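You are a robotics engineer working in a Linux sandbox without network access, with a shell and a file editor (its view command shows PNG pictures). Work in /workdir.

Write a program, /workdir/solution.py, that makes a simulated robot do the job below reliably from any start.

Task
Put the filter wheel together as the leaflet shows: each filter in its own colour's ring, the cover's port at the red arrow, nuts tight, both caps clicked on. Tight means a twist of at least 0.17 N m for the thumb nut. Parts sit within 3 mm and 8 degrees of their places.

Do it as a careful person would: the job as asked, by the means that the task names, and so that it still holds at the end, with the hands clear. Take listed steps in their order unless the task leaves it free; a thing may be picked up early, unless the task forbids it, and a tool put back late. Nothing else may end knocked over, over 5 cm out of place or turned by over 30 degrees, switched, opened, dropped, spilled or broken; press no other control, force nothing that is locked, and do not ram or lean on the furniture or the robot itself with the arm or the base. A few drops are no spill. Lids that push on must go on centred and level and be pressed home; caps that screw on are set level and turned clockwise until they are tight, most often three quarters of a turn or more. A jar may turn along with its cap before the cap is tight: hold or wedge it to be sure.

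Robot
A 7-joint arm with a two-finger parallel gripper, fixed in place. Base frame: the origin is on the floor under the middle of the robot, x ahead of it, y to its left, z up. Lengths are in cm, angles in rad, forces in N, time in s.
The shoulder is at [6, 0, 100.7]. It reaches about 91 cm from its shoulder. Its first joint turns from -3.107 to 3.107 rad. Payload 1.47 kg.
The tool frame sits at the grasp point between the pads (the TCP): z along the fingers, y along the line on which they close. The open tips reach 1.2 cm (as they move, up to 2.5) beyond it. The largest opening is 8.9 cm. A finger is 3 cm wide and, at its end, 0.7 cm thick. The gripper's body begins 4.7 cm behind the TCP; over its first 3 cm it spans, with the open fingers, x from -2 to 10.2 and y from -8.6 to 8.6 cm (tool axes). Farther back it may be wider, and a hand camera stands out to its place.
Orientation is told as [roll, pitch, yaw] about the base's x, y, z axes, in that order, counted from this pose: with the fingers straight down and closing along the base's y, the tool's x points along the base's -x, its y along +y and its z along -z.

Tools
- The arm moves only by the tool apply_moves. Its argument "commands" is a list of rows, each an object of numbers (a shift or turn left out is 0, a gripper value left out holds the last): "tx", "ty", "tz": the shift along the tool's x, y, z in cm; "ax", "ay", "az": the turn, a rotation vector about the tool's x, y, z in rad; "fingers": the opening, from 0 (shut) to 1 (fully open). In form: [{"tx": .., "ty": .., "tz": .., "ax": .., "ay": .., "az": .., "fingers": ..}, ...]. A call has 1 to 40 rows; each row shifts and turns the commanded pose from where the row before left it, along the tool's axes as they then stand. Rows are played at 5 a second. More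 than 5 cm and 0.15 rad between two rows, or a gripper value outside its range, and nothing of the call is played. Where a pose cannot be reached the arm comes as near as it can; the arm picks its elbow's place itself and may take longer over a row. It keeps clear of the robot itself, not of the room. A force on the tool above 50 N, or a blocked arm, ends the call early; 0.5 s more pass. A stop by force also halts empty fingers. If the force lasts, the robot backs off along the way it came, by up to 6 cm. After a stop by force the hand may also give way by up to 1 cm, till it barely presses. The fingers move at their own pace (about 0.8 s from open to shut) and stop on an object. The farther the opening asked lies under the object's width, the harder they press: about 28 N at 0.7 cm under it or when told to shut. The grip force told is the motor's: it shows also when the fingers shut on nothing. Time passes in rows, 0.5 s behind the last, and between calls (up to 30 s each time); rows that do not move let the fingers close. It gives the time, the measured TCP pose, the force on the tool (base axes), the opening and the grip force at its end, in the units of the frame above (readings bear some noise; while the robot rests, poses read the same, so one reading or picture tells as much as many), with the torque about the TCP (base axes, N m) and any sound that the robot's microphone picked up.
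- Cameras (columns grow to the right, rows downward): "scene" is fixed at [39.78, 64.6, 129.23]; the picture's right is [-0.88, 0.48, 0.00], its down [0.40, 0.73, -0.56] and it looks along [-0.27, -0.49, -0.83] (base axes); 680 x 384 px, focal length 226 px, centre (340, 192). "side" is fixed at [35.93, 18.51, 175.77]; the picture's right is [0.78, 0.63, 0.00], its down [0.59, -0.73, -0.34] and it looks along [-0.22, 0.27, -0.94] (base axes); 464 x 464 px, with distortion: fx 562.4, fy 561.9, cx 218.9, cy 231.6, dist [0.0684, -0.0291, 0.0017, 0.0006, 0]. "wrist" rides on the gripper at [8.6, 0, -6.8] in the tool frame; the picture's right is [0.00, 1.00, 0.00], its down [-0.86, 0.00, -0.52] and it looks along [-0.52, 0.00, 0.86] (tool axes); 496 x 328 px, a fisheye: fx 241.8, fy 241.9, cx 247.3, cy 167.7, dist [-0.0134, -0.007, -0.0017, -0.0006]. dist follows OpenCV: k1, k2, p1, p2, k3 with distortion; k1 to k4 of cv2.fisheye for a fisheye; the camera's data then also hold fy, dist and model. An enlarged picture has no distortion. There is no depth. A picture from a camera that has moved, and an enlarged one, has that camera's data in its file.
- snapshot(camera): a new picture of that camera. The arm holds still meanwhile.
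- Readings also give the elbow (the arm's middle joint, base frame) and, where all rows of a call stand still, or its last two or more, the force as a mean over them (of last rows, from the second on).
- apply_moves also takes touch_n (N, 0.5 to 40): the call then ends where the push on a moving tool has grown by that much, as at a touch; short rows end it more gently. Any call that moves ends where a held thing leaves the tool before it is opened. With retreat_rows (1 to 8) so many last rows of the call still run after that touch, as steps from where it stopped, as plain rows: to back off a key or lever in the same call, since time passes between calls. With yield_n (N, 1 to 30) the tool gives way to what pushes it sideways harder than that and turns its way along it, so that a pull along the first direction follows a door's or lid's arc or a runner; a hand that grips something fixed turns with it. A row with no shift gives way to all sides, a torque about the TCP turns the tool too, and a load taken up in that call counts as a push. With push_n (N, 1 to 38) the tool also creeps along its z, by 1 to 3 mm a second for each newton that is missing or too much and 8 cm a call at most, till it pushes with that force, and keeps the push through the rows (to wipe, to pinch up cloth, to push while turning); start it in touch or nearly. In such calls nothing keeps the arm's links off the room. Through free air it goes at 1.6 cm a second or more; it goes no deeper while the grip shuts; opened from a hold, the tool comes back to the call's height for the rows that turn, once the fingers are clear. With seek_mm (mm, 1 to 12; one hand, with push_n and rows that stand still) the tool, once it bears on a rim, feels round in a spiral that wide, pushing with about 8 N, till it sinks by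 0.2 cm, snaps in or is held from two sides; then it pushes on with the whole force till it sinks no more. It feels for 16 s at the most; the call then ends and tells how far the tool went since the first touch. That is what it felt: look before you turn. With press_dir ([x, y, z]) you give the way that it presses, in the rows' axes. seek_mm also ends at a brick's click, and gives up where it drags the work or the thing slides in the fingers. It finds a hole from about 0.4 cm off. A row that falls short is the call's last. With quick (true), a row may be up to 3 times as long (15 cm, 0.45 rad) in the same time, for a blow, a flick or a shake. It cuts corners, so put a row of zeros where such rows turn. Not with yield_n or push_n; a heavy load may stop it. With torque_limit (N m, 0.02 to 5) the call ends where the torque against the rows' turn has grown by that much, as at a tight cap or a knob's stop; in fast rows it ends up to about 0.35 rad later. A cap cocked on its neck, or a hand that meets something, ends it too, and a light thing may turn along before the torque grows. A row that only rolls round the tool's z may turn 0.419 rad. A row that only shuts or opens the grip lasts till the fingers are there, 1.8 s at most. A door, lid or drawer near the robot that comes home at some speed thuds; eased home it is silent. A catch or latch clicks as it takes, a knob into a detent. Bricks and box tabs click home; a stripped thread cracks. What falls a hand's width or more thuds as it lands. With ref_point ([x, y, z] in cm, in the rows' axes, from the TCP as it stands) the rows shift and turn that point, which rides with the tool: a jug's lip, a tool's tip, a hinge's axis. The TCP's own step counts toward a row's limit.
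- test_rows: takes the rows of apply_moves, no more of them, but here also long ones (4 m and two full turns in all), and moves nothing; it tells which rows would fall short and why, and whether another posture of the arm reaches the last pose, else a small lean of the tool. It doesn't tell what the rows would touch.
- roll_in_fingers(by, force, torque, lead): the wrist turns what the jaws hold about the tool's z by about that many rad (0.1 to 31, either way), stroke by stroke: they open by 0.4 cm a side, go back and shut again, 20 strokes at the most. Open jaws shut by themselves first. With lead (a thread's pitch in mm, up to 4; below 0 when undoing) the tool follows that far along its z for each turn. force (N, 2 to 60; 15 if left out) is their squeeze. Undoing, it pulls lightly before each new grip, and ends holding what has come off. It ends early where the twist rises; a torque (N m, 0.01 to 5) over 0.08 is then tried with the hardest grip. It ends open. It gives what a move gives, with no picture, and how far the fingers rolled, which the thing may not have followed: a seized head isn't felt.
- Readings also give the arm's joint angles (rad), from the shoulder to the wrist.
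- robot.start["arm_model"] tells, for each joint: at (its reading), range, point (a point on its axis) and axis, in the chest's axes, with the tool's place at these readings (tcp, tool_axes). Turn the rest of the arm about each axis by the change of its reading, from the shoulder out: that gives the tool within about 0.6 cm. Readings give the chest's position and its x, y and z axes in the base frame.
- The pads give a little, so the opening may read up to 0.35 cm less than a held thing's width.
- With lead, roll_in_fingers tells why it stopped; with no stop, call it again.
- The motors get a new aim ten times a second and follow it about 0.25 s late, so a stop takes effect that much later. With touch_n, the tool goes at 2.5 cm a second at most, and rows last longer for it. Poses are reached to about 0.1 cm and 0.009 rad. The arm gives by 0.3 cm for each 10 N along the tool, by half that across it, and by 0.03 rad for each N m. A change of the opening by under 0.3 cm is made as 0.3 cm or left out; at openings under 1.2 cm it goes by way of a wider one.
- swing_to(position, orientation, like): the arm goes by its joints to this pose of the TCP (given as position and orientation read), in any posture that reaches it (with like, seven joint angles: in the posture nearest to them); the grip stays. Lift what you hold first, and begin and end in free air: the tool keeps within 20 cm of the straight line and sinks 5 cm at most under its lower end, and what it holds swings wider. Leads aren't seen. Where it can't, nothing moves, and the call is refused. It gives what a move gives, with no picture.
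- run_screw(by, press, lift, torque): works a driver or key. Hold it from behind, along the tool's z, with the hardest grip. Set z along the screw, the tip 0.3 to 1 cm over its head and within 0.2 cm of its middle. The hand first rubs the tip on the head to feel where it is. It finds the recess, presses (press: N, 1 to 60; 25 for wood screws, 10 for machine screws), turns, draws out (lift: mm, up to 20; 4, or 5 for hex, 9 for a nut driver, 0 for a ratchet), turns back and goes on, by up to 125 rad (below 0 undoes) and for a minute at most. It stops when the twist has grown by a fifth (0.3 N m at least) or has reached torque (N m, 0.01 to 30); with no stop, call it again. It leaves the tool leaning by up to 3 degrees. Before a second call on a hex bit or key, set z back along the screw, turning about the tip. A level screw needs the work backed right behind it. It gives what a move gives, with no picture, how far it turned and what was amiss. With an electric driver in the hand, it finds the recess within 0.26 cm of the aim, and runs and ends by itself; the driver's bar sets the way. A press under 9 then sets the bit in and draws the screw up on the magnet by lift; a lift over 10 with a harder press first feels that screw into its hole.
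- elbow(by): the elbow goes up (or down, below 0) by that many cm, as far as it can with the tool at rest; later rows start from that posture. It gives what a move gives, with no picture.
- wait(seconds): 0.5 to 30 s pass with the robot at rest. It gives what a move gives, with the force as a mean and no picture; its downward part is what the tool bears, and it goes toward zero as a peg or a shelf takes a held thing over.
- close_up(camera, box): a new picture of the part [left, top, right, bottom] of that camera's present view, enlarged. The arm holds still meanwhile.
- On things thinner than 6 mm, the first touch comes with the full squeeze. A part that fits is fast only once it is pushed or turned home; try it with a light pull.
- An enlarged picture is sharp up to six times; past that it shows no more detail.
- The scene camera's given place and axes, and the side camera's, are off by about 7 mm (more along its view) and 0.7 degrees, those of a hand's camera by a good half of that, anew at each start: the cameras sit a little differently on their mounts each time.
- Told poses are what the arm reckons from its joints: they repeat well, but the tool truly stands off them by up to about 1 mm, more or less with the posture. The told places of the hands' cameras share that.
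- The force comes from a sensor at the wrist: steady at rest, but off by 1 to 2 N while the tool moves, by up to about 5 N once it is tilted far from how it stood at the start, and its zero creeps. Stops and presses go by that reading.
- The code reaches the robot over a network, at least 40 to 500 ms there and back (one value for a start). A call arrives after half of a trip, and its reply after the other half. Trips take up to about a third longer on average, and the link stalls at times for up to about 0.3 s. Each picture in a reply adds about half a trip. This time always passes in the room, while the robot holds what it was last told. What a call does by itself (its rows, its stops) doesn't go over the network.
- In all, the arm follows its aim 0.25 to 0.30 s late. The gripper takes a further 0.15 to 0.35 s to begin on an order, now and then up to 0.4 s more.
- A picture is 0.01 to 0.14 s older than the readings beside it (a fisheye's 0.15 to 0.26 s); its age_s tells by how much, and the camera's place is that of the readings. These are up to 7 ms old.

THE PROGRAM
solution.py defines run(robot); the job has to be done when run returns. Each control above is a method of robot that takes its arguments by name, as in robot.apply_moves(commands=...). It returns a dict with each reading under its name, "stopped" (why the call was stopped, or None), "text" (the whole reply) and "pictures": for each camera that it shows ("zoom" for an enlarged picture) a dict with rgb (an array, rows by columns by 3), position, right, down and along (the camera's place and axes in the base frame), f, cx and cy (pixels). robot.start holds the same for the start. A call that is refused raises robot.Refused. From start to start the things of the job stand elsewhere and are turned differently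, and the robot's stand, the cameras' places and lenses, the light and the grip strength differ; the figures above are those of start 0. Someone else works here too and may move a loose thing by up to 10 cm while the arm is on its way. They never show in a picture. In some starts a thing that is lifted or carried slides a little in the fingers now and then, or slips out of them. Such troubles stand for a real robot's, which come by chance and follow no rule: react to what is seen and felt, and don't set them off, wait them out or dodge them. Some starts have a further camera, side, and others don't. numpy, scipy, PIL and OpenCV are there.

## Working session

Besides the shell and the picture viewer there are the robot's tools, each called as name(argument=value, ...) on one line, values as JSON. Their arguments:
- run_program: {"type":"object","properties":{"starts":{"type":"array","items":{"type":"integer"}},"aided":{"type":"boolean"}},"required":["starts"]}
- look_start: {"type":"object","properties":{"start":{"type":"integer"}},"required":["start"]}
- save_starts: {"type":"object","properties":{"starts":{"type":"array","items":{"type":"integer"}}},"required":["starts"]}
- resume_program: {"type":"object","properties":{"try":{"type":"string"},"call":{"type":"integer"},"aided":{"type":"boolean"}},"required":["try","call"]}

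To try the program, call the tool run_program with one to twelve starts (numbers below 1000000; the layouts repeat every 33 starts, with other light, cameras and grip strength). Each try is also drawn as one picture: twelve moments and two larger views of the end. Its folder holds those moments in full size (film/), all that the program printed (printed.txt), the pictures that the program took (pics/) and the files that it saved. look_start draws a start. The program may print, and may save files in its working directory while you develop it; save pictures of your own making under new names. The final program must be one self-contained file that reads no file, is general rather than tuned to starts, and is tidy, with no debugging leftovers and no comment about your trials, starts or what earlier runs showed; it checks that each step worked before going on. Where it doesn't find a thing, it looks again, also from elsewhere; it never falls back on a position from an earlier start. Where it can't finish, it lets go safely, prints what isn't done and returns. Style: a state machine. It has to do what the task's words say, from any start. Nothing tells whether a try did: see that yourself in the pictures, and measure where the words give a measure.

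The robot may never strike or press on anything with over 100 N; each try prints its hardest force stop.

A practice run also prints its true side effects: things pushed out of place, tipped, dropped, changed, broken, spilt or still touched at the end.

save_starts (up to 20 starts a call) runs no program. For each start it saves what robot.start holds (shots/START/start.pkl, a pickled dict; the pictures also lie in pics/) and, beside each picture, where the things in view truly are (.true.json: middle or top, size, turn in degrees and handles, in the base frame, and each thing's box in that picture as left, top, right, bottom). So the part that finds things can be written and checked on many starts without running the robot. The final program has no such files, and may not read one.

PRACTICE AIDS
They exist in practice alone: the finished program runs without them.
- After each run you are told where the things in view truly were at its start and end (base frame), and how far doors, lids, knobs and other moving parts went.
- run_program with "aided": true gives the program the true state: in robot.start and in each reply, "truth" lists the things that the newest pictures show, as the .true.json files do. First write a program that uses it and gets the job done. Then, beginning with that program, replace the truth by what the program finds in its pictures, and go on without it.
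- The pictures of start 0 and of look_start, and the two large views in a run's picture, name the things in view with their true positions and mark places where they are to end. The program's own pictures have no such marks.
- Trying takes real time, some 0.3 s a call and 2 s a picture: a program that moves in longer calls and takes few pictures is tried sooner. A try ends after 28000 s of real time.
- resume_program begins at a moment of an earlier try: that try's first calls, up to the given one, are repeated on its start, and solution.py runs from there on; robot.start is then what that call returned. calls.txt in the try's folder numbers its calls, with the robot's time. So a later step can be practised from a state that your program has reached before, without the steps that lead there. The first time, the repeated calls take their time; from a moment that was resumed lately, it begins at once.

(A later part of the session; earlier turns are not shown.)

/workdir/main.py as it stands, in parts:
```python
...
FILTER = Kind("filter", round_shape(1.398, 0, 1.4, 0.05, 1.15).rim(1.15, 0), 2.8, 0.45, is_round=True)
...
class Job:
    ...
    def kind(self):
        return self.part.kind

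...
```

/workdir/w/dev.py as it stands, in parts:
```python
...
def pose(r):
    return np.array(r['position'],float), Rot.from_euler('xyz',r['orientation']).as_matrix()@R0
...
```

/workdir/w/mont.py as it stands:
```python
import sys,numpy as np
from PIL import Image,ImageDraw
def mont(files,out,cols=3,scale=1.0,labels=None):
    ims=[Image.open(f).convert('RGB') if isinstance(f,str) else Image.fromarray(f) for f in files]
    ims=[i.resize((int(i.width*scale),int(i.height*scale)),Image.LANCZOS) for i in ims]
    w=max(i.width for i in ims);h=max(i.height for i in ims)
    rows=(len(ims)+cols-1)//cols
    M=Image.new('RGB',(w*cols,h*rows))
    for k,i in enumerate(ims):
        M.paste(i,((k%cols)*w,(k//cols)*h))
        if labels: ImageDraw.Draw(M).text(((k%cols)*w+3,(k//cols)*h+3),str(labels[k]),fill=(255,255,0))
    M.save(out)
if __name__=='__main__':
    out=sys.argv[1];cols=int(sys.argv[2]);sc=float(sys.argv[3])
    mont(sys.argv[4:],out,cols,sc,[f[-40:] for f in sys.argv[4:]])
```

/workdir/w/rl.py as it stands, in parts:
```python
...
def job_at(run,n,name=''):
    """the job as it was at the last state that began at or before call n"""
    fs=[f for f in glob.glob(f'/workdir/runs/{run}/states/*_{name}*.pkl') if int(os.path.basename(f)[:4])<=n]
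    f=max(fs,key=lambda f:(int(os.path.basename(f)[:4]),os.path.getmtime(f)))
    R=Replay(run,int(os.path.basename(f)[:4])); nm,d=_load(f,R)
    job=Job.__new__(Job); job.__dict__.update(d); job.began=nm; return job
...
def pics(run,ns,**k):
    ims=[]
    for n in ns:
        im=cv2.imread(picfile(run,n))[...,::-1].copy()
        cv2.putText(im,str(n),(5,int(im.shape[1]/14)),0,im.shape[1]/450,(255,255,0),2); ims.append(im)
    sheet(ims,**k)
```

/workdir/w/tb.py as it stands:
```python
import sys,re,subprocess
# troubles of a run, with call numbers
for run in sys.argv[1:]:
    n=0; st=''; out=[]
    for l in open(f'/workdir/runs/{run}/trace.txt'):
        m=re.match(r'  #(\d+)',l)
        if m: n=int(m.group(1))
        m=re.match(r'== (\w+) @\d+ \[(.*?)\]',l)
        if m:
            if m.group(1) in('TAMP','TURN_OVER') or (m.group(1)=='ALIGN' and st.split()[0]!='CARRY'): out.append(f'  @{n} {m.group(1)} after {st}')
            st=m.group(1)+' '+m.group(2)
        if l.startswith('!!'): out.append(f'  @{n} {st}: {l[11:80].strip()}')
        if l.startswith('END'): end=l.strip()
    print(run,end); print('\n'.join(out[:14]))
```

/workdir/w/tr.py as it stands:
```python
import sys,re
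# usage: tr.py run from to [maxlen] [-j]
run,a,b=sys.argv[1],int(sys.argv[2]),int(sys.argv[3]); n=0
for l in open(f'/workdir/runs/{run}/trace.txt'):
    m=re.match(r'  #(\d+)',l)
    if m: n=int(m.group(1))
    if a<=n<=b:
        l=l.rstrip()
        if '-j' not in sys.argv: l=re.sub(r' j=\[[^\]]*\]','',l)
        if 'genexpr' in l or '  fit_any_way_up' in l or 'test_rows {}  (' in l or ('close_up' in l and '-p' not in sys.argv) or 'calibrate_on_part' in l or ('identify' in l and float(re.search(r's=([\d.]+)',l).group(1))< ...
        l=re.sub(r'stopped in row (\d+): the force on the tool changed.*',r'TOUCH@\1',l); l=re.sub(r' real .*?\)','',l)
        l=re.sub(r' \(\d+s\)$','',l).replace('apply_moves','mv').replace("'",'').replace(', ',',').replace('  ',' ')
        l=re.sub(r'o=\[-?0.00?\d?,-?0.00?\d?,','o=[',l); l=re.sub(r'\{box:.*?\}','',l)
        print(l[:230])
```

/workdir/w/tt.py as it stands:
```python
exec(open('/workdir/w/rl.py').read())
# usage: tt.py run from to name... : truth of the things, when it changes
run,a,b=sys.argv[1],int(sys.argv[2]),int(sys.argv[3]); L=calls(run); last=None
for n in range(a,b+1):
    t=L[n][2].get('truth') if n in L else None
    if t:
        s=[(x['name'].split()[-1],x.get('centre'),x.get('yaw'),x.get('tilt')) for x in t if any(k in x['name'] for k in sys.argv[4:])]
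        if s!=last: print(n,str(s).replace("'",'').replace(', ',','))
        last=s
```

run_program(starts=[40,42,70,71,72,76,77,78,81,82,88,90], aided=true)

```text
start 40: the program ran to its end; ended at 1074 s after 367 calls; force stops 0; side effects: none; picture: runs/022_start40/film.png
truly, at the start (base frame, cm): filter wheel base middle [14.8, 54.3, 78.6], turned 90.0 degrees; filter disc middle [-17.6, 47.5, 75.0], turned -91.0 degrees; camera filter middle [35.5, 51.0, 74.7], turned -42.0 degrees; camera filter middle [23.9, 38.1, 74.7], turned 96.0 degrees; camera filter middle [45.3, 41.4, 74.7], turned 172.0 degrees; camera filter middle [52.6, 41.3, 74.7], turned -50.0 degrees; camera filter middle [37.1, 44.7, 74.7], turned -48.0 degrees; camera filter middle [28.3, 52.6, 74.7], turned 58.0 degrees; wheel cover middle [-8.5, 71.5, 77.1], turned 3.0 degrees; shaft cap middle [31.4, 61.9, 74.6], turned -4.0 degrees; thumb nut middle [30.3, 67.0, 74.7], turned 82.0 degrees; thumb nut middle [45.3, 57.3, 74.7], turned 1.0 degrees; dust cap middle [44.2, 51.8, 74.6], turned 77.0 degrees
truly, at the end (base frame, cm): filter wheel base middle [14.8, 54.3, 78.6], turned 90.0 degrees; filter disc middle [14.8, 54.3, 79.4], turned 89.0 degrees; camera filter middle [19.3, 54.3, 79.3], turned -43.0 degrees; camera filter middle [17.1, 58.2, 79.3], turned 95.0 degrees; camera filter middle [12.6, 58.3, 79.3], turned 171.0 degrees; camera filter middle [10.3, 54.4, 79.3], turned -51.0 degrees; camera filter middle [12.5, 50.5, 79.3], turned -48.0 degrees; camera filter middle [17.0, 50.4, 79.3], turned 57.0 degrees; wheel cover middle [14.8, 54.3, 81.1], turned 90.0 degrees; shaft cap middle [14.8, 54.3, 81.0], turned 44.0 degrees; thumb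 nut middle [14.8, 62.8, 83.1], turned 107.0 degrees; thumb nut middle [14.7, 45.8, 83.1], turned 46.0 degrees; dust cap middle [19.3, 54.3, 83.8], turned 76.0 degrees; leaflet middle [25.4, 89.2, 87.3], turned 1.0 degrees
shaft cap: the part is not where it was
filter 2: the part is not where it was
The filter wheel is put together.

start 42: the program ran to its end; ended at 982 s after 330 calls; force stops 0; side effects: none; picture: runs/022_start42/film.png
truly, at the start (base frame, cm): filter wheel base middle [8.1, 58.1, 78.6], turned -84.0 degrees; filter disc middle [-15.2, 38.6, 75.0], turned -58.0 degrees; camera filter middle [19.7, 35.5, 74.7], turned -4.0 degrees; camera filter middle [21.8, 40.8, 74.7], turned 46.0 degrees; camera filter middle [42.9, 34.5, 74.7], turned 97.0 degrees; camera filter middle [38.1, 39.2, 74.7], turned 6.0 degrees; camera filter middle [30.2, 38.8, 74.7], turned 72.0 degrees; camera filter middle [21.1, 46.3, 74.7], turned 171.0 degrees; wheel cover middle [-17.9, 57.6, 77.1], turned 2.0 degrees; shaft cap middle [28.7, 52.2, 74.6], turned 4.0 degrees; thumb nut middle [15.6, 41.3, 74.7], turned 56.0 degrees; thumb nut middle [31.0, 57.4, 74.7], turned 120.0 degrees; dust cap middle [22.4, 61.4, 74.6], turned 74.0 degrees
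truly, at the end (base frame, cm): filter wheel base middle [8.1, 58.1, 78.6], turned -85.0 degrees; filter disc middle [8.1, 58.1, 79.4], turned -86.0 degrees; camera filter middle [3.7, 57.8, 79.3], turned -9.0 degrees; camera filter middle [6.1, 54.1, 79.3], turned 51.0 degrees; camera filter middle [10.6, 54.4, 79.3], turned 99.0 degrees; camera filter middle [12.6, 58.5, 79.3], turned -1.0 degrees; camera filter middle [10.1, 62.2, 79.3], turned 68.0 degrees; camera filter middle [5.6, 61.9, 79.3], turned 165.0 degrees; wheel cover middle [8.2, 58.1, 81.1], turned -85.0 degrees; shaft cap middle [8.1, 58.1, 81.0], turned -2.0 degrees; thumb nut middle [8.9, 49.6, 83.1], turned 67.0 degrees; thumb nut middle [7.3, 66.5, 83.1], turned 139.0 degrees; dust cap middle [3.7, 57.7, 83.8], turned 69.0 degrees; leaflet middle [6.5, 84.6, 87.3], turned 3.0 degrees
filter 2: the part is not where it was
The filter wheel is put together.

start 70: the program ran to its end; ended at 1150 s after 348 calls; force stops 0; side effects: none; picture: runs/022_start70/film.png
truly, at the start (base frame, cm): filter wheel base middle [11.4, 41.7, 78.6], turned 96.0 degrees; filter disc middle [-10.6, 32.9, 75.0], turned 142.0 degrees; camera filter middle [24.7, 37.8, 74.7], turned -62.0 degrees; camera filter middle [24.5, 32.1, 74.7], turned 148.0 degrees; camera filter middle [40.4, 27.6, 74.7], turned 7.0 degrees; camera filter middle [36.8, 42.1, 74.7], turned -133.0 degrees; camera filter middle [32.8, 33.8, 74.7], turned 152.0 degrees; camera filter middle [29.8, 42.4, 74.7], turned 1.0 degrees; wheel cover middle [-9.8, 52.0, 77.1], turned -3.0 degrees; shaft cap middle [16.8, 58.2, 74.6], turned -58.0 degrees; thumb nut middle [34.2, 48.8, 74.7], turned 23.0 degrees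; thumb nut middle [44.7, 51.9, 74.7], turned 140.0 degrees; dust cap middle [25.4, 61.3, 74.6], turned -74.0 degrees
truly, at the end (base frame, cm): filter wheel base middle [11.3, 41.7, 78.6], turned 96.0 degrees; filter disc middle [11.4, 41.7, 79.4], turned 95.0 degrees; camera filter middle [15.8, 42.1, 79.3], turned -67.0 degrees; camera filter middle [13.3, 45.8, 79.3], turned 133.0 degrees; camera filter middle [8.8, 45.4, 79.3], turned 1.0 degrees; camera filter middle [7.0, 41.3, 79.3], turned -138.0 degrees; camera filter middle [9.5, 37.7, 79.3], turned 149.0 degrees; camera filter middle [14.0, 38.0, 79.3], turned -4.0 degrees; wheel cover middle [11.4, 41.7, 81.1], turned 96.0 degrees; shaft cap middle [11.3, 41.7, 81.0], turned -61.0 degrees; thumb nut middle [10.4, 50.1, 83.1], turned 66.0 degrees; thumb nut middle [12.2, 33.2, 83.1], turned 172.0 degrees; dust cap middle [15.8, 42.2, 83.8], turned -77.0 degrees; leaflet middle [4.5, 79.6, 87.3], turned -5.0 degrees
The filter wheel is put together.

start 71: the program ran to its end; ended at 1712 s after 560 calls; force stops 0; side effects: none; picture: runs/022_start71/film.png
truly, at the start (base frame, cm): filter wheel base middle [20.3, 39.5, 78.6], turned 78.0 degrees; filter disc middle [-5.7, 33.4, 75.0], turned 29.0 degrees; camera filter middle [39.2, 41.4, 74.7], turned 2.0 degrees; camera filter middle [34.3, 30.0, 74.7], turned 105.0 degrees; camera filter middle [52.0, 31.9, 74.7], turned -56.0 degrees; camera filter middle [49.1, 47.0, 74.7], turned -32.0 degrees; camera filter middle [33.5, 35.4, 74.7], turned -90.0 degrees; camera filter middle [34.5, 41.8, 74.7], turned -15.0 degrees; wheel cover middle [-7.3, 58.8, 77.1], turned 0.0 degrees; shaft cap middle [31.9, 58.7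, 74.6], turned -19.0 degrees; thumb nut middle [39.8, 48.4, 74.7], turned -169.0 degrees; thumb nut middle [49.7, 55.3, 74.7], turned -21.0 degrees; dust cap middle [14.7, 58.3, 74.6], turned 10.0 degrees
truly, at the end (base frame, cm): filter wheel base middle [20.3, 39.5, 78.6], turned 78.0 degrees; filter disc middle [20.3, 39.5, 79.4], turned 78.0 degrees; camera filter middle [39.2, 41.4, 74.7], turned 2.0 degrees; camera filter middle [34.3, 30.0, 74.7], turned 105.0 degrees; camera filter middle [52.0, 31.9, 74.7], turned -56.0 degrees; camera filter middle [15.9, 40.5, 79.3], turned -33.0 degrees; camera filter middle [17.3, 36.2, 79.3], turned -96.0 degrees; camera filter middle [34.5, 41.8, 74.7], turned -15.0 degrees; wheel cover middle [-7.3, 58.8, 77.1], turned 0.0 degrees; shaft cap middle [20.3, 39.5, 81.0], turned -21.0 degrees; thumb nut middle [39.8, 48.4, 74.7], turned -169.0 degrees; thumb nut middle [49.7, 55.3, 74.7], turned -21.0 degrees; dust cap middle [14.7, 58.3, 74.6], turned 10.0 degrees
filter 2: the part is not where it was
filter 3: no way to reach both the part and its seat
filter 3: no way to reach both the part and its seat
filter 3: no way to reach both the part and its seat
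filter 3: no way to reach both the part and its seat
filter 3: no way to reach both the part and its seat
filter 3: no way to reach both the part and its seat
filter 3: no way to reach both the part and its seat
filter 3: no way to reach both the part and its seat
filter 3: no way to reach both the part and its seat
filter 3: no way to reach both the part and its seat
filter 3: no way to reach both the part and its seat
filter 3: no way to reach both the part and its seat
Not done: filter 3, filter 4, filter 5, filter 6, cover, thumb nut 1, thumb nut 2, dust cap

start 72: the program ran to its end; ended at 1073 s after 333 calls; force stops 0; side effects: none; picture: runs/022_start72/film.png
truly, at the start (base frame, cm): filter wheel base middle [12.2, 48.9, 78.6], turned -78.0 degrees; filter disc middle [-11.2, 37.3, 75.0], turned 179.0 degrees; camera filter middle [37.5, 46.1, 74.7], turned 2.0 degrees; camera filter middle [27.1, 53.2, 74.7], turned -13.0 degrees; camera filter middle [47.4, 38.0, 74.7], turned 171.0 degrees; camera filter middle [47.1, 44.1, 74.7], turned 74.0 degrees; camera filter middle [32.4, 37.7, 74.7], turned -60.0 degrees; camera filter middle [29.5, 42.5, 74.7], turned -2.0 degrees; wheel cover middle [-13.5, 60.5, 77.1], turned 15.0 degrees; shaft cap middle [33.4, 57.6, 74.6], turned 159.0 degrees; thumb nut middle [27.2, 70.6, 74.7], turned -63.0 degrees; thumb nut middle [45.1, 56.6, 74.7], turned -150.0 degrees; dust cap middle [37.6, 68.3, 74.6], turned -20.0 degrees
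truly, at the end (base frame, cm): filter wheel base middle [12.2, 48.9, 78.6], turned -78.0 degrees; filter disc middle [12.1, 48.9, 79.4], turned -78.0 degrees; camera filter middle [7.8, 48.0, 79.3], turned 4.0 degrees; camera filter middle [10.7, 44.7, 79.3], turned -10.0 degrees; camera filter middle [15.2, 45.6, 79.3], turned 174.0 degrees; camera filter middle [16.6, 49.9, 79.3], turned 87.0 degrees; camera filter middle [13.6, 53.2, 79.3], turned -62.0 degrees; camera filter middle [9.1, 52.3, 79.3], turned -2.0 degrees; wheel cover middle [12.2, 48.9, 81.1], turned -78.0 degrees; shaft cap middle [12.2, 48.9, 81.0], turned 163.0 degrees; thumb nut middle [10.4, 57.2, 83.1], turned -28.0 degrees; thumb nut middle [13.9, 40.6, 83.1], turned -98.0 degrees; dust cap middle [7.8, 47.9, 83.8], turned -17.0 degrees; leaflet middle [11.5, 84.5, 87.3], turned 2.0 degrees
The filter wheel is put together.

start 76: the program ran to its end; ended at 1368 s after 397 calls; force stops 0; side effects: none; picture: runs/022_start76/film.png
truly, at the start (base frame, cm): filter wheel base middle [12.4, 51.6, 78.6], turned 85.0 degrees; filter disc middle [-12.3, 35.3, 75.0], turned 5.0 degrees; camera filter middle [34.7, 43.7, 74.7], turned -6.0 degrees; camera filter middle [19.9, 37.3, 74.7], turned 122.0 degrees; camera filter middle [50.2, 32.8, 74.7], turned 47.0 degrees; camera filter middle [51.9, 45.4, 74.7], turned -152.0 degrees; camera filter middle [36.8, 30.7, 74.7], turned 0.0 degrees; camera filter middle [31.5, 36.8, 74.7], turned 6.0 degrees; wheel cover middle [-10.3, 54.0, 77.1], turned 2.0 degrees; shaft cap middle [28.9, 48.5, 74.6], turned -3.0 degrees; thumb nut middle [27.0, 53.7, 74.7], turned -176.0 degrees; thumb nut middle [41.9, 42.2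, 74.7], turned 39.0 degrees; dust cap middle [38.6, 59.3, 74.6], turned -5.0 degrees
truly, at the end (base frame, cm): filter wheel base middle [12.4, 51.6, 78.6], turned 85.0 degrees; filter disc middle [12.4, 51.6, 79.4], turned 86.0 degrees; camera filter middle [16.9, 51.3, 79.3], turned -2.0 degrees; camera filter middle [15.0, 55.3, 79.3], turned 127.0 degrees; camera filter middle [10.5, 55.7, 79.3], turned 52.0 degrees; camera filter middle [7.9, 52.0, 79.3], turned -146.0 degrees; camera filter middle [9.8, 47.9, 79.3], turned 5.0 degrees; camera filter middle [14.4, 47.6, 79.3], turned 10.0 degrees; wheel cover middle [12.4, 51.6, 81.1], turned 85.0 degrees; shaft cap middle [12.4, 51.6, 81.0], turned 0.0 degrees; thumb nut middle [13.1, 60.0, 83.1], turned -127.0 degrees; thumb nut middle [11.7, 43.1, 83.1], turned 91.0 degrees; dust cap middle [16.9, 51.2, 83.8], turned -10.0 degrees; leaflet middle [19.0, 77.8, 87.3], turned -7.0 degrees
filter 4: the part is not where it was
The filter wheel is put together.

start 77: the program ran to its end; ended at 1326 s after 406 calls; force stops 0; side effects: none; picture: runs/022_start77/film.png
truly, at the start (base frame, cm): filter wheel base middle [25.4, 49.6, 78.6], turned 2.0 degrees; filter disc middle [-1.5, 36.8, 75.0], turned -179.0 degrees; camera filter middle [47.6, 48.2, 74.7], turned -36.0 degrees; camera filter middle [31.9, 37.0, 74.7], turned -74.0 degrees; camera filter middle [50.2, 27.1, 74.7], turned -22.0 degrees; camera filter middle [56.0, 45.4, 74.7], turned 95.0 degrees; camera filter middle [49.5, 34.8, 74.7], turned -78.0 degrees; camera filter middle [29.0, 31.2, 74.7], turned 101.0 degrees; wheel cover middle [-1.8, 53.8, 77.1], turned 8.0 degrees; shaft cap middle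 [38.6, 53.4, 74.6], turned -96.0 degrees; thumb nut middle [41.3, 58.4, 74.7], turned 0.0 degrees; thumb nut middle [55.1, 52.4, 74.7], turned 142.0 degrees; dust cap middle [49.0, 59.8, 74.6], turned -17.0 degrees
truly, at the end (base frame, cm): filter wheel base middle [25.4, 49.5, 78.6], turned 2.0 degrees; filter disc middle [25.3, 49.5, 79.4], turned 2.0 degrees; camera filter middle [25.5, 45.0, 79.3], turned -33.0 degrees; camera filter middle [29.3, 47.4, 79.3], turned -70.0 degrees; camera filter middle [29.1, 52.0, 79.3], turned -20.0 degrees; camera filter middle [25.2, 54.0, 79.3], turned 97.0 degrees; camera filter middle [21.3, 51.6, 79.3], turned -44.0 degrees; camera filter middle [21.5, 47.1, 79.3], turned 114.0 degrees; wheel cover middle [25.4, 49.6, 81.1], turned 2.0 degrees; shaft cap middle [25.4, 49.5, 81.0], turned -80.0 degrees; thumb nut middle [33.9, 49.8, 83.1], turned 21.0 degrees; thumb nut middle [16.9, 49.2, 83.1], turned -174.0 degrees; dust cap middle [25.5, 45.1, 83.8], turned -15.0 degrees; leaflet middle [19.4, 78.0, 87.3], turned -11.0 degrees
disc onto the shaft: the part has slipped out of the fingers
shaft cap: the fingers did not close on the part
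shaft cap: the part is not where it was
The filter wheel is put together.

start 78: the program ran to its end; ended at 1066 s after 378 calls; force stops 0; side effects: none; picture: runs/022_start78/film.png
truly, at the start (base frame, cm): filter wheel base middle [25.6, 54.6, 78.6], turned 85.0 degrees; filter disc middle [0.6, 37.6, 75.0], turned 90.0 degrees; camera filter middle [49.4, 48.5, 74.7], turned 26.0 degrees; camera filter middle [32.8, 35.8, 74.7], turned -114.0 degrees; camera filter middle [56.0, 34.9, 74.7], turned -153.0 degrees; camera filter middle [59.6, 41.1, 74.7], turned 74.0 degrees; camera filter middle [48.5, 36.3, 74.7], turned 48.0 degrees; camera filter middle [42.2, 42.7, 74.7], turned 7.0 degrees; wheel cover middle [-1.3, 56.0, 77.1], turned 19.0 degrees; shaft cap middle [39.4, 38.2, 74.6], turned -19.0 degrees; thumb nut middle [47.8, 56.6, 74.7], turned -114.0 degrees; thumb nut middle [52.6, 58.3, 74.7], turned 124.0 degrees; dust cap middle [39.9, 58.7, 74.6], turned -80.0 degrees; leaflet middle [25.8, 79.6, 87.3], turned -3.0 degrees
truly, at the end (base frame, cm): filter wheel base middle [25.5, 54.6, 78.6], turned 85.0 degrees; filter disc middle [25.5, 54.6, 79.4], turned 87.0 degrees; camera filter middle [30.0, 54.4, 79.3], turned 23.0 degrees; camera filter middle [27.9, 58.4, 79.3], turned -117.0 degrees; camera filter middle [23.5, 58.7, 79.3], turned -155.0 degrees; camera filter middle [21.0, 54.9, 79.3], turned 72.0 degrees; camera filter middle [23.0, 50.9, 79.3], turned 45.0 degrees; camera filter middle [27.5, 50.7, 79.3], turned 3.0 degrees; wheel cover middle [25.5, 54.7, 81.1], turned 85.0 degrees; shaft cap middle [25.5, 54.6, 81.0], turned -22.0 degrees; thumb nut middle [26.3, 63.0, 83.1], turned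 -81.0 degrees; thumb nut middle [24.7, 46.1, 83.1], turned 165.0 degrees; dust cap middle [30.0, 54.3, 83.8], turned -86.0 degrees; leaflet middle [25.8, 79.6, 87.3], turned -3.0 degrees
dust cap: the part is not where it was
The filter wheel is put together.

start 81: the program ran to its end; ended at 1025 s after 359 calls; force stops 0; side effects: none; picture: runs/022_start81/film.png
truly, at the start (base frame, cm): filter wheel base middle [15.2, 51.4, 78.6], turned -68.0 degrees; filter disc middle [-6.0, 36.1, 75.0], turned -176.0 degrees; camera filter middle [45.4, 46.3, 74.7], turned -173.0 degrees; camera filter middle [16.3, 33.9, 74.7], turned -93.0 degrees; camera filter middle [38.4, 38.3, 74.7], turned 14.0 degrees; camera filter middle [54.9, 47.4, 74.7], turned -66.0 degrees; camera filter middle [44.3, 33.6, 74.7], turned -99.0 degrees; camera filter middle [32.2, 55.3, 74.7], turned 7.0 degrees; wheel cover middle [-12.0, 56.2, 77.1], turned 16.0 degrees; shaft cap middle [29.7, 48.5, 74.6], turned 13.0 degrees; thumb nut middle [33.2, 37.2, 74.7], turned 25.0 degrees; thumb nut middle [35.7, 50.5, 74.7], turned 98.0 degrees; dust cap middle [42.4, 60.5, 74.6], turned 98.0 degrees
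truly, at the end (base frame, cm): filter wheel base middle [15.1, 51.3, 78.6], turned -68.0 degrees; filter disc middle [15.1, 51.4, 79.4], turned -69.0 degrees; camera filter middle [11.0, 49.8, 79.3], turned -172.0 degrees; camera filter middle [14.4, 47.0, 79.3], turned -91.0 degrees; camera filter middle [18.6, 48.6, 79.3], turned 16.0 degrees; camera filter middle [19.4, 53.0, 79.3], turned -64.0 degrees; camera filter middle [15.9, 55.8, 79.3], turned -101.0 degrees; camera filter middle [11.6, 54.3, 79.3], turned 9.0 degrees; wheel cover middle [15.1, 51.3, 81.1], turned -68.0 degrees; shaft cap middle [15.1, 51.3, 81.0], turned 15.0 degrees; thumb nut middle [12.0, 59.2, 83.1], turned 63.0 degrees; thumb nut middle [18.3, 43.5, 83.1], turned 127.0 degrees; dust cap middle [11.0, 49.6, 83.8], turned 101.0 degrees; leaflet middle [23.0, 78.1, 87.3], turned -7.0 degrees
cover: the part has slipped out of the fingers
The filter wheel is put together.

start 82: the program ran to its end; ended at 946 s after 333 calls; force stops 0; side effects: none; picture: runs/022_start82/film.png
truly, at the start (base frame, cm): filter wheel base middle [14.2, 53.7, 78.6], turned -96.0 degrees; filter disc middle [-11.0, 38.0, 75.0], turned -48.0 degrees; camera filter middle [36.4, 40.1, 74.7], turned 15.0 degrees; camera filter middle [20.3, 33.1, 74.7], turned 29.0 degrees; camera filter middle [40.5, 48.3, 74.7], turned -137.0 degrees; camera filter middle [48.4, 59.8, 74.7], turned -110.0 degrees; camera filter middle [29.2, 36.0, 74.7], turned -147.0 degrees; camera filter middle [21.2, 38.4, 74.7], turned 1.0 degrees; wheel cover middle [-12.7, 59.8, 77.1], turned 21.0 degrees; shaft cap middle [19.4, 68.2, 74.6], turned -26.0 degrees; thumb nut middle [27.6, 60.8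, 74.7], turned -125.0 degrees; thumb nut middle [40.8, 58.8, 74.7], turned 74.0 degrees; dust cap middle [31.6, 68.9, 74.6], turned 95.0 degrees
truly, at the end (base frame, cm): filter wheel base middle [14.1, 53.7, 78.6], turned -96.0 degrees; filter disc middle [14.1, 53.7, 79.4], turned -97.0 degrees; camera filter middle [9.6, 54.2, 79.3], turned 20.0 degrees; camera filter middle [11.4, 50.1, 79.3], turned 33.0 degrees; camera filter middle [15.8, 49.6, 79.3], turned -134.0 degrees; camera filter middle [18.6, 53.2, 79.3], turned -108.0 degrees; camera filter middle [16.8, 57.3, 79.3], turned -144.0 degrees; camera filter middle [12.3, 57.8, 79.3], turned 3.0 degrees; wheel cover middle [14.1, 53.7, 81.1], turned -97.0 degrees; shaft cap middle [14.1, 53.7, 81.0], turned -21.0 degrees; thumb nut middle [13.2, 45.2, 83.1], turned -73.0 degrees; thumb nut middle [15.1, 62.1, 83.1], turned 115.0 degrees; dust cap middle [9.7, 54.2, 83.8], turned 95.0 degrees; leaflet middle [4.9, 86.2, 87.3], turned 2.0 degrees
The filter wheel is put together.

start 88: the program ran to its end; ended at 100 s after 70 calls; force stops 0; side effects: none; picture: runs/022_start88/film.png
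truly, at the start (base frame, cm): filter wheel base middle [26.5, 45.5, 78.6], turned -84.0 degrees; filter disc middle [2.2, 41.4, 75.0], turned 70.0 degrees; camera filter middle [45.1, 54.7, 74.7], turned 141.0 degrees; camera filter middle [45.6, 45.6, 74.7], turned -13.0 degrees; camera filter middle [62.8, 35.9, 74.7], turned -85.0 degrees; camera filter middle [52.9, 57.3, 74.7], turned -45.0 degrees; camera filter middle [42.7, 40.1, 74.7], turned 111.0 degrees; camera filter middle [38.9, 54.0, 74.7], turned -11.0 degrees; wheel cover middle [1.6, 61.4, 77.1], turned -176.0 degrees; shaft cap middle [43.6, 60.2, 74.6], turned 133.0 degrees; thumb nut middle [32.5, 61.3, 74.7], turned 21.0 degrees; thumb nut middle [51.3, 50.2, 74.7], turned -130.0 degrees; dust cap middle [40.0, 66.8, 74.6], turned 107.0 degrees
truly, at the end (base frame, cm): filter wheel base middle [26.5, 45.5, 78.6], turned -84.0 degrees; filter disc middle [2.2, 41.4, 75.0], turned 70.0 degrees; camera filter middle [45.1, 54.7, 74.7], turned 141.0 degrees; camera filter middle [45.6, 45.6, 74.7], turned -13.0 degrees; camera filter middle [62.8, 35.9, 74.7], turned -85.0 degrees; camera filter middle [52.9, 57.3, 74.7], turned -45.0 degrees; camera filter middle [42.7, 40.1, 74.7], turned 111.0 degrees; camera filter middle [38.9, 54.0, 74.7], turned -11.0 degrees; wheel cover middle [1.6, 61.4, 77.1], turned -176.0 degrees; shaft cap middle [43.6, 60.2, 74.6], turned 133.0 degrees; thumb nut middle [32.5, 61.3, 74.7], turned 21.0 degrees; thumb nut middle [51.3, 50.2, 74.7], turned -130.0 degrees; dust cap middle [40.0, 66.8, 74.6], turned 107.0 degrees
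Not found: filter
Not done: all of it

start 90: the program ran to its end; ended at 1186 s after 359 calls; force stops 0; side effects: none; picture: runs/022_start90/film.png
truly, at the start (base frame, cm): filter wheel base middle [28.4, 35.2, 78.6], turned 88.0 degrees; filter disc middle [5.9, 35.5, 75.0], turned 178.0 degrees; camera filter middle [48.0, 45.0, 74.7], turned -97.0 degrees; camera filter middle [43.1, 31.6, 74.7], turned 70.0 degrees; camera filter middle [55.3, 30.2, 74.7], turned 71.0 degrees; camera filter middle [55.7, 41.0, 74.7], turned 50.0 degrees; camera filter middle [47.5, 50.5, 74.7], turned -20.0 degrees; camera filter middle [41.6, 46.7, 74.7], turned 69.0 degrees; wheel cover middle [5.4, 59.3, 77.1], turned 177.0 degrees; shaft cap middle [21.8, 60.7, 74.6], turned -55.0 degrees; thumb nut middle [35.0, 54.9, 74.7], turned 125.0 degrees; thumb nut middle [55.1, 59.4, 74.7], turned 180.0 degrees; dust cap middle [33.0, 61.1, 74.6], turned -144.0 degrees
truly, at the end (base frame, cm): filter wheel base middle [28.2, 34.9, 78.6], turned 86.0 degrees; filter disc middle [28.2, 34.9, 79.4], turned 86.0 degrees; camera filter middle [32.7, 34.7, 79.3], turned -100.0 degrees; camera filter middle [30.7, 38.7, 79.3], turned 65.0 degrees; camera filter middle [26.2, 39.0, 79.3], turned 67.0 degrees; camera filter middle [23.7, 35.3, 79.3], turned 46.0 degrees; camera filter middle [25.6, 31.2, 79.3], turned -24.0 degrees; camera filter middle [30.2, 30.9, 79.3], turned 64.0 degrees; wheel cover middle [28.2, 35.0, 81.1], turned 86.0 degrees; shaft cap middle [28.2, 34.9, 81.0], turned -58.0 degrees; thumb nut middle [28.7, 43.4, 83.1], turned 144.0 degrees; thumb nut middle [27.6, 26.4, 83.1], turned -144.0 degrees; dust cap middle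 [33.0, 61.1, 74.6], turned -144.0 degrees
filter 4: the part is not where it was
thumb nut 2: the arm did not get there: stopped in row 1: the arm was blocked (forearm on the robot's body); the commanded pose is now the measured one
thumb nut 2: the arm did not get there: stopped in row 2: the arm was blocked (arm near the robot's body); the commanded pose is now the measured one
thumb nut 2: the arm did not get there: out of reach
thumb nut 2: the arm did not get there: stopped in row 1: the held thing left the tool; the commanded pose is now the measured one
thumb nut 2: the arm did not get there: out of reach
thumb nut 2: the arm did not get there: out of reach
thumb nut 2: the arm did not get there: out of reach
thumb nut 2: the arm did not get there: out of reach
thumb nut 2: the arm did not get there: out of reach
thumb nut 2: the arm did not get there: out of reach
thumb nut 2: the arm did not get there: out of reach
thumb nut 2: the arm did not get there: out of reach
Not done: thumb nut 2, dust cap
```

```bash
cd /workdir; rm -rf w/src_022; cp -r src w/src_022; python3 w/tb.py $(cd runs; ls -d 022_*) | cut -c1-140 | grep -v "no way to reach\|out of reach"; python3 w/tr.py 022_start71 0 2000 -j | grep -n "filter 3" | head -1
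```

```text
022_start40 END real 1730s calls 367
  @74 GRASP shaft cap: the part is not where it was
  @127 APPROACH filter 2: the part is not where it was
022_start42 END real 1632s calls 330
  @109 GRASP filter 2: the part is not where it was
022_start70 END real 1769s calls 348

022_start71 END real 2708s calls 560
  @119 GRASP filter 2: the part is not where it was
022_start72 END real 1640s calls 333

022_start76 END real 2136s calls 397
  @183 APPROACH filter 4: the part is not where it was
022_start77 END real 1992s calls 406
  @81 CARRY disc onto the shaft: the part has slipped out of the fingers
  @120 GRASP shaft cap: the fingers did not close on the part
  @125 APPROACH shaft cap: the part is not where it was
022_start78 END real 1697s calls 378
  @146 TAMP after CHECK filter 3
  @335 GRASP dust cap: the part is not where it was
022_start81 END real 1680s calls 359
  @217 CARRY cover: the part has slipped out of the fingers
022_start82 END real 1489s calls 333

022_start88 END real 191s calls 70

022_start90 END real 1926s calls 359
  @151 GRASP filter 4: the part is not where it was
  @217 TAMP after CHECK filter 6
  @244 ALIGN after INSERT cover
  @348 TIGHTEN thumb nut 2: the arm did not get there: stopped in row 1: the arm was blocked (for
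  @349 RECOVER thumb nut 2: the arm did not get there: stopped in row 2: the arm was blocked (arm
  @351 RECOVER thumb nut 2: the arm did not get there: stopped in row 1: the held thing left the
300:== APPROACH @331 [filter 3]
```

```bash
cd /workdir; python3 w/tr.py 022_start71 117 140 -j -p | cut -c1-200; echo ...; python3 w/tr.py 022_start71 315 352 -j -p | cut -c1-250; python3 w/tt.py 022_start71 116 121 filter
```

```text
 #117 close_up  
   confirm FILTER s=0.89 n=122 p=[33.52 35.32 74.1 ] yaw=-0.0 tilt=0.000
== GRASP @117 [filter 2]
 #118 mv[26] {touch_n: 5.0} t=272.2 p=[33.52,35.34,77.59] o=[-1.747] F=[0.08,0.53,-0.07] w=3.95/0.0 j=[-0.02 0.45 0.91 2.3 -0.61 0.65 -0.05] 
 #119 close_up  
   confirm FILTER s=0.09 n=119 p=[33.8 35.63 73.97] yaw=-0.0 tilt=0.000
   confirm FILTER s=0.12 n=105 p=[34.01 36.15 74.48] yaw=-0.0 tilt=0.000
!! TROUBLE the part is not where it was
== RECOVER @119 [filter 2]
 #120 mv[9] t=285.6 p=[33.5,35.36,88.35] o=[-1.747] F=[-0.08,0.35,0.09] w=3.95/0.1 j=[-0.38 0.14 1.31 2.25 -0.18 0.86 -0.35] 
== APPROACH @120 [filter 2]
== SEARCH @120 [filter 2]
 #122 mv[7] t=288.6 p=[33.48,35.25,100.1] o=[-1.885] F=[0.0,0.16,0.19] w=3.95/0.0 j=[-0.34 -0.27 1.15 2.05 0.26 1.21 -0.56] 
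 #123 snapshot {} 
 #124 close_up  
   any_way[1] filter from [17.98 35.06 80.11] s=0.44 n=126 mid=[18.07 35.11 80.12] tilt=0.79
 #125 close_up  
   any_way[1] filter from [40.88 34.46 74.97] s=0.83 n=121 mid=[40.84 34.92 75.02] tilt=0.02
 #127 mv[11] t=322.2 p=[40.82,34.91,88.38] o=[-0.909] F=[0.37,0.38,-0.28] w=3.95/0.2 j=[-0.28 0.39 1.15 2.06 -0.44 0.96 -1.13] 
 #128 close_up  
 #130 mv[17] t=329.0 p=[40.89,34.93,88.39] o=[-2.707] F=[0.19,0.33,-0.15] w=3.95/0.1 j=[ 0.02 0.25 0.81 2.07 -0.23 0.91 0.52] 
 #131 close_up  
   any_way[2] filter from [40.84 34.92 75.02] s=0.95 n=244 mid=[40.86 34.91 74.77] tilt=0.01
 #132 close_up  
   any_way[1] filter from [16.67 35.88 80.11] s=0.00 n=0 mid=[16.95 35.4 80.11] tilt=0.40
 #133 close_up  
   any_way[1] filter from [19.45 37.02 80.11] s=0.00 n=0 mid=[19.72 36.54 80.11] tilt=0.40
 #135 mv[22] t=385.2 p=[33.46,35.34,100.09] o=[-0.286] F=[0.05,0.28,-0.4] w=3.95/0.0 j=[-0.13 -0.18 0.98 2.05 0.15 1.2 -2.07] 
 #136 snapshot {} 
 #137 close_up  
   any_way[1] filter from [24.57 38.58 80.1 ] s=0.70 n=104 mid=[24.66 38.49 80.46] tilt=3.06
 #139 mv[8] t=402.6 p=[24.68,38.5,88.32] o=[-0.586] F=[0.14,0.7,-0.51] w=3.95/0.0 j=[-0.09 -0.07 1.2  2.33 0.09 0.84 -1.51] 
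 #140 close_up  
...
 #316 mv[11] t=1422.6 p=[40.87,34.9,88.3] o=[-1.745] F=[0.66,0.18,-0.7] w=3.95/0.0 j=[ 2.74 -0.58 -1.8  2.04 -0.67 1.06 -0.14] 
 #317 close_up  
   confirm FILTER s=0.95 n=123 p=[40.85 34.92 74.08] yaw=0.0 tilt=0.000
== GRASP @317 [filter 2]
 #318 mv[26] {touch_n: 5.0} t=1429.6 p=[40.93,34.82,77.55] o=[-1.745] F=[0.83,0.08,-0.78] w=3.95/0.1 j=[ 2.92 -0.74 -2.06 2.09 -0.9  0.87 -0. ] 
 #319 close_up  
   confirm FILTER s=0.90 n=123 p=[40.87 34.91 74.06] yaw=0.0 tilt=0.000
 #320 mv[8] {touch_n: 5.0} t=1433.7 p=[40.88,34.87,76.94] o=[-1.745] F=[0.72,0.21,-0.66] w=3.95/0.0 j=[ 2.93 -0.76 -2.08 2.09 -0.92 0.87 0.01] 
 #321 mv[2] t=1435.5 p=[40.88,34.87,76.94] o=[-1.745] F=[0.7,0.18,-0.63] w=2.76/24.4 j=[ 2.93 -0.76 -2.08 2.09 -0.92 0.87 0.01] 
 #322 mv[4] {touch_n: 7.0} t=1437.3 p=[40.86,34.87,77.92] o=[-1.745] F=[0.6,0.1,-0.9] w=2.76/24.9 j=[ 2.92 -0.73 -2.07 2.09 -0.88 0.87 -0.01] 
== CARRY @322 [filter 2] hold=[ 0.04 -0.  2.88] [ 0.  0.01 -1.74]
 #323 mv[21] t=1442.9 p=[17.19,36.03,85.27] o=[-1.777] F=[0.74,0.21,-0.92] w=2.76/24.8 j=[ 2.6 -0.45 -1.32 2.5 -0.6  0.86 0.37] 
== ALIGN @323 [filter 2] hold=[ 0.04 -0.  2.88] [ 0.  0.01 -1.74]
 #324 close_up  
   measure_hold FILTER s=1.00 n=98 p=[17.21 36.04 82.4 ] yaw=-1.8 tilt=0.011
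   measure_seat DISC s=0.94 n=120 p=[20.26 39.51 78.49] yaw=137.7 tilt=0.000
 #325 mv[9] {touch_n: 5.0} t=1446.5 p=[17.16,36.05,83.18] o=[0.011,0.0,-1.779] F=[0.8,0.28,-0.83] w=2.76/25.1 j=[ 2.68 -0.41 -1.42 2.52 -0.62 0.78 0.37] 
 #326 close_up  
   measure_hold FILTER s=1.00 n=98 p=[17.19 36.09 80.3 ] yaw=-1.8 tilt=0.007
   measure_seat DISC s=0.90 n=68 p=[20.24 39.5 78.49] yaw=137.7 tilt=0.000
 #327 mv[6] {touch_n: 5.0} t=1449.5 p=[17.23,36.08,82.33] o=[0.011,0.0,-1.779] F=[0.82,0.21,-0.84] w=2.76/25.3 j=[ 2.72 -0.4 -1.48 2.53 -0.62 0.74 0.37] 
== INSERT @327 [filter 2] hold=[ 0.04 -0.01 2.88] [ 0.01 0.  -1.74]
 #328 mv[7] {touch_n: 5.0} t=1451.9 p=[17.22,36.08,81.58] o=[-1.779] F=[1.1,0.0,0.5] w=2.76/24.9 j=[ 2.77 -0.38 -1.53 2.54 -0.62 0.72 0.36] [TOUCH@7
 #329 mv[2] t=1453.8 p=[17.22,36.08,81.58] o=[-1.779] F=[0.86,0.18,-0.45] w=3.43/0.0 j=[ 2.77 -0.38 -1.53 2.54 -0.62 0.72 0.36] 
== CHECK @329 [filter 2]
 #330 mv[7] t=1456.2 p=[17.18,36.09,84.61] o=[-1.779] F=[0.83,0.21,-0.59] w=3.43/0.0 j=[ 2.62 -0.43 -1.34 2.51 -0.6  0.83 0.36] 
 #331 close_up  
   find_on_seat FILTER s=0.90 n=98 p=[17.27 36.16 78.75] yaw=137.7 tilt=0.006
== FINISH_STEP @331 [filter 2]
== APPROACH @331 [filter 3]
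 #332 test_rows {} would fall short: row 8,9,10,11 (row 8: the arm is stretched; short by 10.3 cm and 0.0 rad; no clear posture reaches the last pose from here)
 #333 test_rows {} would fall short: row 8,9,10,11 (row 8: the arm is stretched; short by 6.5 cm and 0.0 rad; no clear posture reaches the last pose from here)
 #334 test_rows {} would fall short: row 8,9,10,11 (row 8: the arm is stretched; short by 8.3 cm and 0.0 rad; no clear posture reaches the last pose from here)
 #335 test_rows {} would fall short: row 7,8,9,10 (row 7: the arm is stretched; short by 7.9 cm and 0.0 rad; no clear posture reaches the last pose from here)
 #336 test_rows {} would fall short: row 8,9,10,11 (row 8: the arm is stretched; short by 6.7 cm and 0.0 rad; no clear posture reaches the last pose from here)
 #337 test_rows {} would fall short: row 8,9,10,11 (row 8: the arm is stretched; short by 9.9 cm and 0.0 rad; no clear posture reaches the last pose from here)
 #338 test_rows {} would fall short: row 9,10,11,12 (row 9: the arm is stretched; short by 5.5 cm and 0.0 rad; no clear posture reaches the last pose from here)
 #339 test_rows {} would fall short: row 8,9,10,11 (row 8: the arm is stretched; short by 12.1 cm and 0.0 rad; no clear posture reaches the last pose from here)
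 #340 mv[10] t=1467.7 p=[19.46,44.02,106.65] o=[-1.868] F=[0.6,0.5,-0.7] w=3.43/0.0 j=[ 2.7 -0.26 -1.27 1.81 -0.26 1.42 0.21] 
 #341 swing_to[0] t=1472.5 p=[19.63,43.92,106.75] o=[-1.873] F=[0.9,0.3,-0.7] w=3.43/0.0 j=[-0.34 0.4  1.85 1.81 -0.38 1.46 0.31] 
 #342 test_rows {} would fall short: row 9,10,11,12,13 (row 9: the arm is stretched; short by 4.8 cm and 0.0 rad; no clear posture reaches the last pose from here)
 #343 test_rows {} would fall short: row 5,6,7,8,9,10,11 (row 5: the arm is stretched; short by 10.0 cm and 0.0 rad; no clear posture reaches the last pose from here)
 #344 test_rows {} would fall short: row 9,10,11,12,13 (row 9: the arm is stretched; short by 2.8 cm and 0.0 rad; no clear posture reaches the last pose from here)
 #345 test_rows {} would fall short: row 8,9,10,11 (row 8: the arm is stretched; short by 10.8 cm and 0.0 rad; no clear posture reaches the last pose from here)
 #346 test_rows {} would fall short: row 9,10,11,12,13 (row 9: the arm is stretched; short by 0.8 cm and 0.0 rad; no clear posture reaches the last pose from here)
 #347 test_rows {} would fall short: row 8,9,10,11,12 (row 8: the arm is stretched; short by 4.4 cm and 0.0 rad; no clear posture reaches the last pose from here)
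 #348 test_rows {} would fall short: row 10,11,12,13 (row 10: the arm is stretched; short by 7.5 cm and 0.0 rad; no clear posture reaches the last pose from here)
 #349 test_rows {} would fall short: row 9,10,11,12,13 (row 9: the arm is stretched; short by 6.3 cm and 0.0 rad; no clear posture reaches the last pose from here)
!! TROUBLE no way to reach both the part and its seat
== RECOVER @349 [filter 3]
 #350 mv[4] t=1481.8 p=[19.6,43.94,106.74] o=[-1.873] F=[0.84,0.36,-0.6] w=3.43/0.2 j=[-0.34 0.4  1.85 1.81 -0.38 1.46 0.31] 
== APPROACH @350 [filter 3]
 #351 test_rows {} would fall short: row 9,10,11,12,13 (row 9: the arm is stretched; short by 4.8 cm and 0.0 rad; no clear posture reaches the last pose from here)
 #352 test_rows {} would fall short: row 5,6,7,8,9,10,11 (row 5: the arm is stretched; short by 9.9 cm and 0.0 rad; no clear posture reaches the last pose from here)
116 [(base,[20.3,39.5,78.6],78.0,0),(disc,[20.3,39.5,79.4],78.0,0),(filter,[39.2,41.4,74.7],2.0,0),(filter,[34.3,30.0,74.7],105.0,0),(filter,[52.0,31.9,74.7],-56.0,0),(filter,[15.9,40.5,79.3],-33.0,0),(filter,[33.5,35.4,74.7],-90.0,0),(filter,[34.5,41.8,74.7],-15.0,0)]
118 [(base,[20.3,39.5,78.6],78.0,0),(disc,[20.3,39.5,79.4],78.0,0),(filter,[39.2,41.4,74.7],2.0,0),(filter,[34.3,30.0,74.7],105.0,0),(filter,[52.0,31.9,74.7],-56.0,0),(filter,[15.9,40.5,79.3],-33.0,0),(filter,[40.9,35.0,74.7],-95.0,0),(filter,[34.5,41.8,74.7],-15.0,0)]
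```

```bash
cd /workdir; python3 w/tr.py 022_start71 140 315 | grep "any_way\|==\|find_" | cut -c1-120 | head -24; cat > /tmp/a.py <<'E'
exec(open('/workdir/w/rl.py').read())
for n in (117,316,332):
    job=job_at('022_start71',n)
    print(n)
    for p in job.bench.parts:
        if p.kind is FILTER: print('  ',p.kind.name,p.pose.p,p.there,p.mounted,p.colour,round(p.pose.tilt,2),[s.name for s in job.steps if s.part is p])
print(np.array(job.ring_colours))
pics('022_start71',[123,125,128,131,137],cols=5,w=260)
E
python3 /tmp/a.py
```

```text
   any_way[2] filter from [24.66 38.49 80.46] s=0.46 n=213 mid=[25.  38.87 80.27] tilt=0.41
   any_way[1] filter from [15.47 22.92 74.97] s=0.67 n=76 mid=[15.39 23.66 75.14] tilt=2.35
   any_way[2] filter from [15.39 23.66 75.14] s=0.40 n=265 mid=[15.08 22.97 75.21] tilt=1.69
   any_way[1] filter from [25.45 38.47 80.1 ] s=0.54 n=125 mid=[25.78 38.13 80.31] tilt=0.01
   any_way[1] filter from [39.29 35.19 74.97] s=0.48 n=122 mid=[38.78 35.21 75. ] tilt=1.58
   any_way[1] filter from [40.84 36.74 74.97] s=0.44 n=93 mid=[40.83 36.7 74.97] tilt=1.51
   any_way[1] filter from [40.84 33.24 74.97] s=0.47 n=85 mid=[40.59 33.78 74.98] tilt=0.83
   any_way[1] filter from [42.79 35.19 74.97] s=0.46 n=133 mid=[42.96 34.91 74.97] tilt=1.59
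   any_way[1] filter from [17.76 34.76 80.08] s=0.48 n=126 mid=[17.46 35.3 80.1 ] tilt=0.80
   any_way[1] filter from [16.04 35.97 80.08] s=0.46 n=126 mid=[16.76 36.02 80.21] tilt=0.82
   any_way[1] filter from [24.83 38.73 80.08] s=0.69 n=95 mid=[24.89 38.64 80.14] tilt=0.27
   any_way[2] filter from [24.89 38.64 80.14] s=0.52 n=193 mid=[24.29 38.83 79.35] tilt=0.01
   any_way[1] filter from [ 2.08 22.63 74.97] s=0.70 n=155 mid=[ 3.17 23.89 75.36] tilt=0.79
   any_way[2] filter from [ 3.17 23.89 75.36] s=0.39 n=271 mid=[ 3.34 23.99 75.62] tilt=1.54
   any_way[1] filter from [17.56 35.22 80.08] s=0.44 n=123 mid=[17.31 34.76 80.1 ] tilt=1.55
   any_way[1] filter from [13.99 22.96 74.97] s=0.33 n=126 mid=[14.29 23.01 75.03] tilt=0.83
   any_way[1] filter from [-6.74 54.13 81.1 ] s=0.48 n=117 mid=[-7.22 54.03 81.06] tilt=0.38
   any_way[1] filter from [12.81 46.07 74.97] s=0.61 n=97 mid=[13.3 45.94 75. ] tilt=1.58
   any_way[2] filter from [13.3 45.94 75. ] s=0.48 n=188 mid=[12.55 45.86 75.15] tilt=1.98
   any_way[1] filter from [10.27 34.32 74.97] s=0.46 n=93 mid=[ 9.68 34.42 74.88] tilt=1.59
   any_way[1] filter from [-24.4  81.52 74.97] s=0.00 n=0 mid=[-24.13 81.05 74.97] tilt=0.40
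   any_way[1] filter from [78.95 24.42 74.97] s=0.58 n=134 mid=[79.23 24.81 75.19] tilt=2.17
   any_way[2] filter from [79.23 24.81 75.19] s=0.24 n=252 mid=[79.48 24.79 74.47] tilt=0.81
   any_way[1] filter from [25.27 38.19 80.09] s=0.00 n=0 mid=[25.54 37.71 80.09] tilt=0.40
117
   filter [39.31 41.25 74.07] True False [0.41 0.02] 0.0 ['filter 4']
   filter [52.13 31.73 74.07] True False [-0.18  0.23] 0.0 ['filter 6']
   filter [34.61 41.64 74.07] True False [0.04 0.04] 0.0 ['filter 3']
   filter [33.51 35.31 74.07] True False [ 0.01 -0.39] 0.0 ['filter 2']
   filter [34.37 29.93 74.07] True False [0.42 0.46] 0.0 ['filter 5']
   filter [15.84 40.44 78.73] True True [-0.38 -0.33] 0.0 []
316
   filter [39.31 41.25 74.07] True False [0.41 0.02] 0.0 ['filter 4']
   filter [52.13 31.73 74.07] True False [-0.18  0.23] 0.0 ['filter 6']
   filter [-25.8   85.46  74.87] True False [0.04 0.04] 1.53 ['filter 3']
   filter [40.83 34.91 74.05] True False [ 0.01 -0.39] 0.0 ['filter 2']
   filter [34.37 29.93 74.07] True False [0.42 0.46] 0.0 ['filter 5']
   filter [15.84 40.44 78.73] True True [-0.38 -0.33] 0.0 []
332
   filter [39.31 41.25 74.07] True False [0.41 0.02] 0.0 ['filter 4']
   filter [52.13 31.73 74.07] True False [-0.18  0.23] 0.0 ['filter 6']
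   filter [-25.8   85.46  74.87] True False [0.04 0.04] 1.53 ['filter 3']
   filter [17.27 36.16 78.71] True True [ 0.01 -0.39] 0.0 []
   filter [34.37 29.93 74.07] True False [0.42 0.46] 0.0 ['filter 5']
   filter [15.83 40.41 78.71] True True [-0.38 -0.33] 0.0 []
[[-0.38 -0.33]
 [ 0.02 -0.38]
 [ 0.04  0.04]
 [ 0.56  0.02]
 [ 0.42  0.46]
 [-0.25  0.31]]
```

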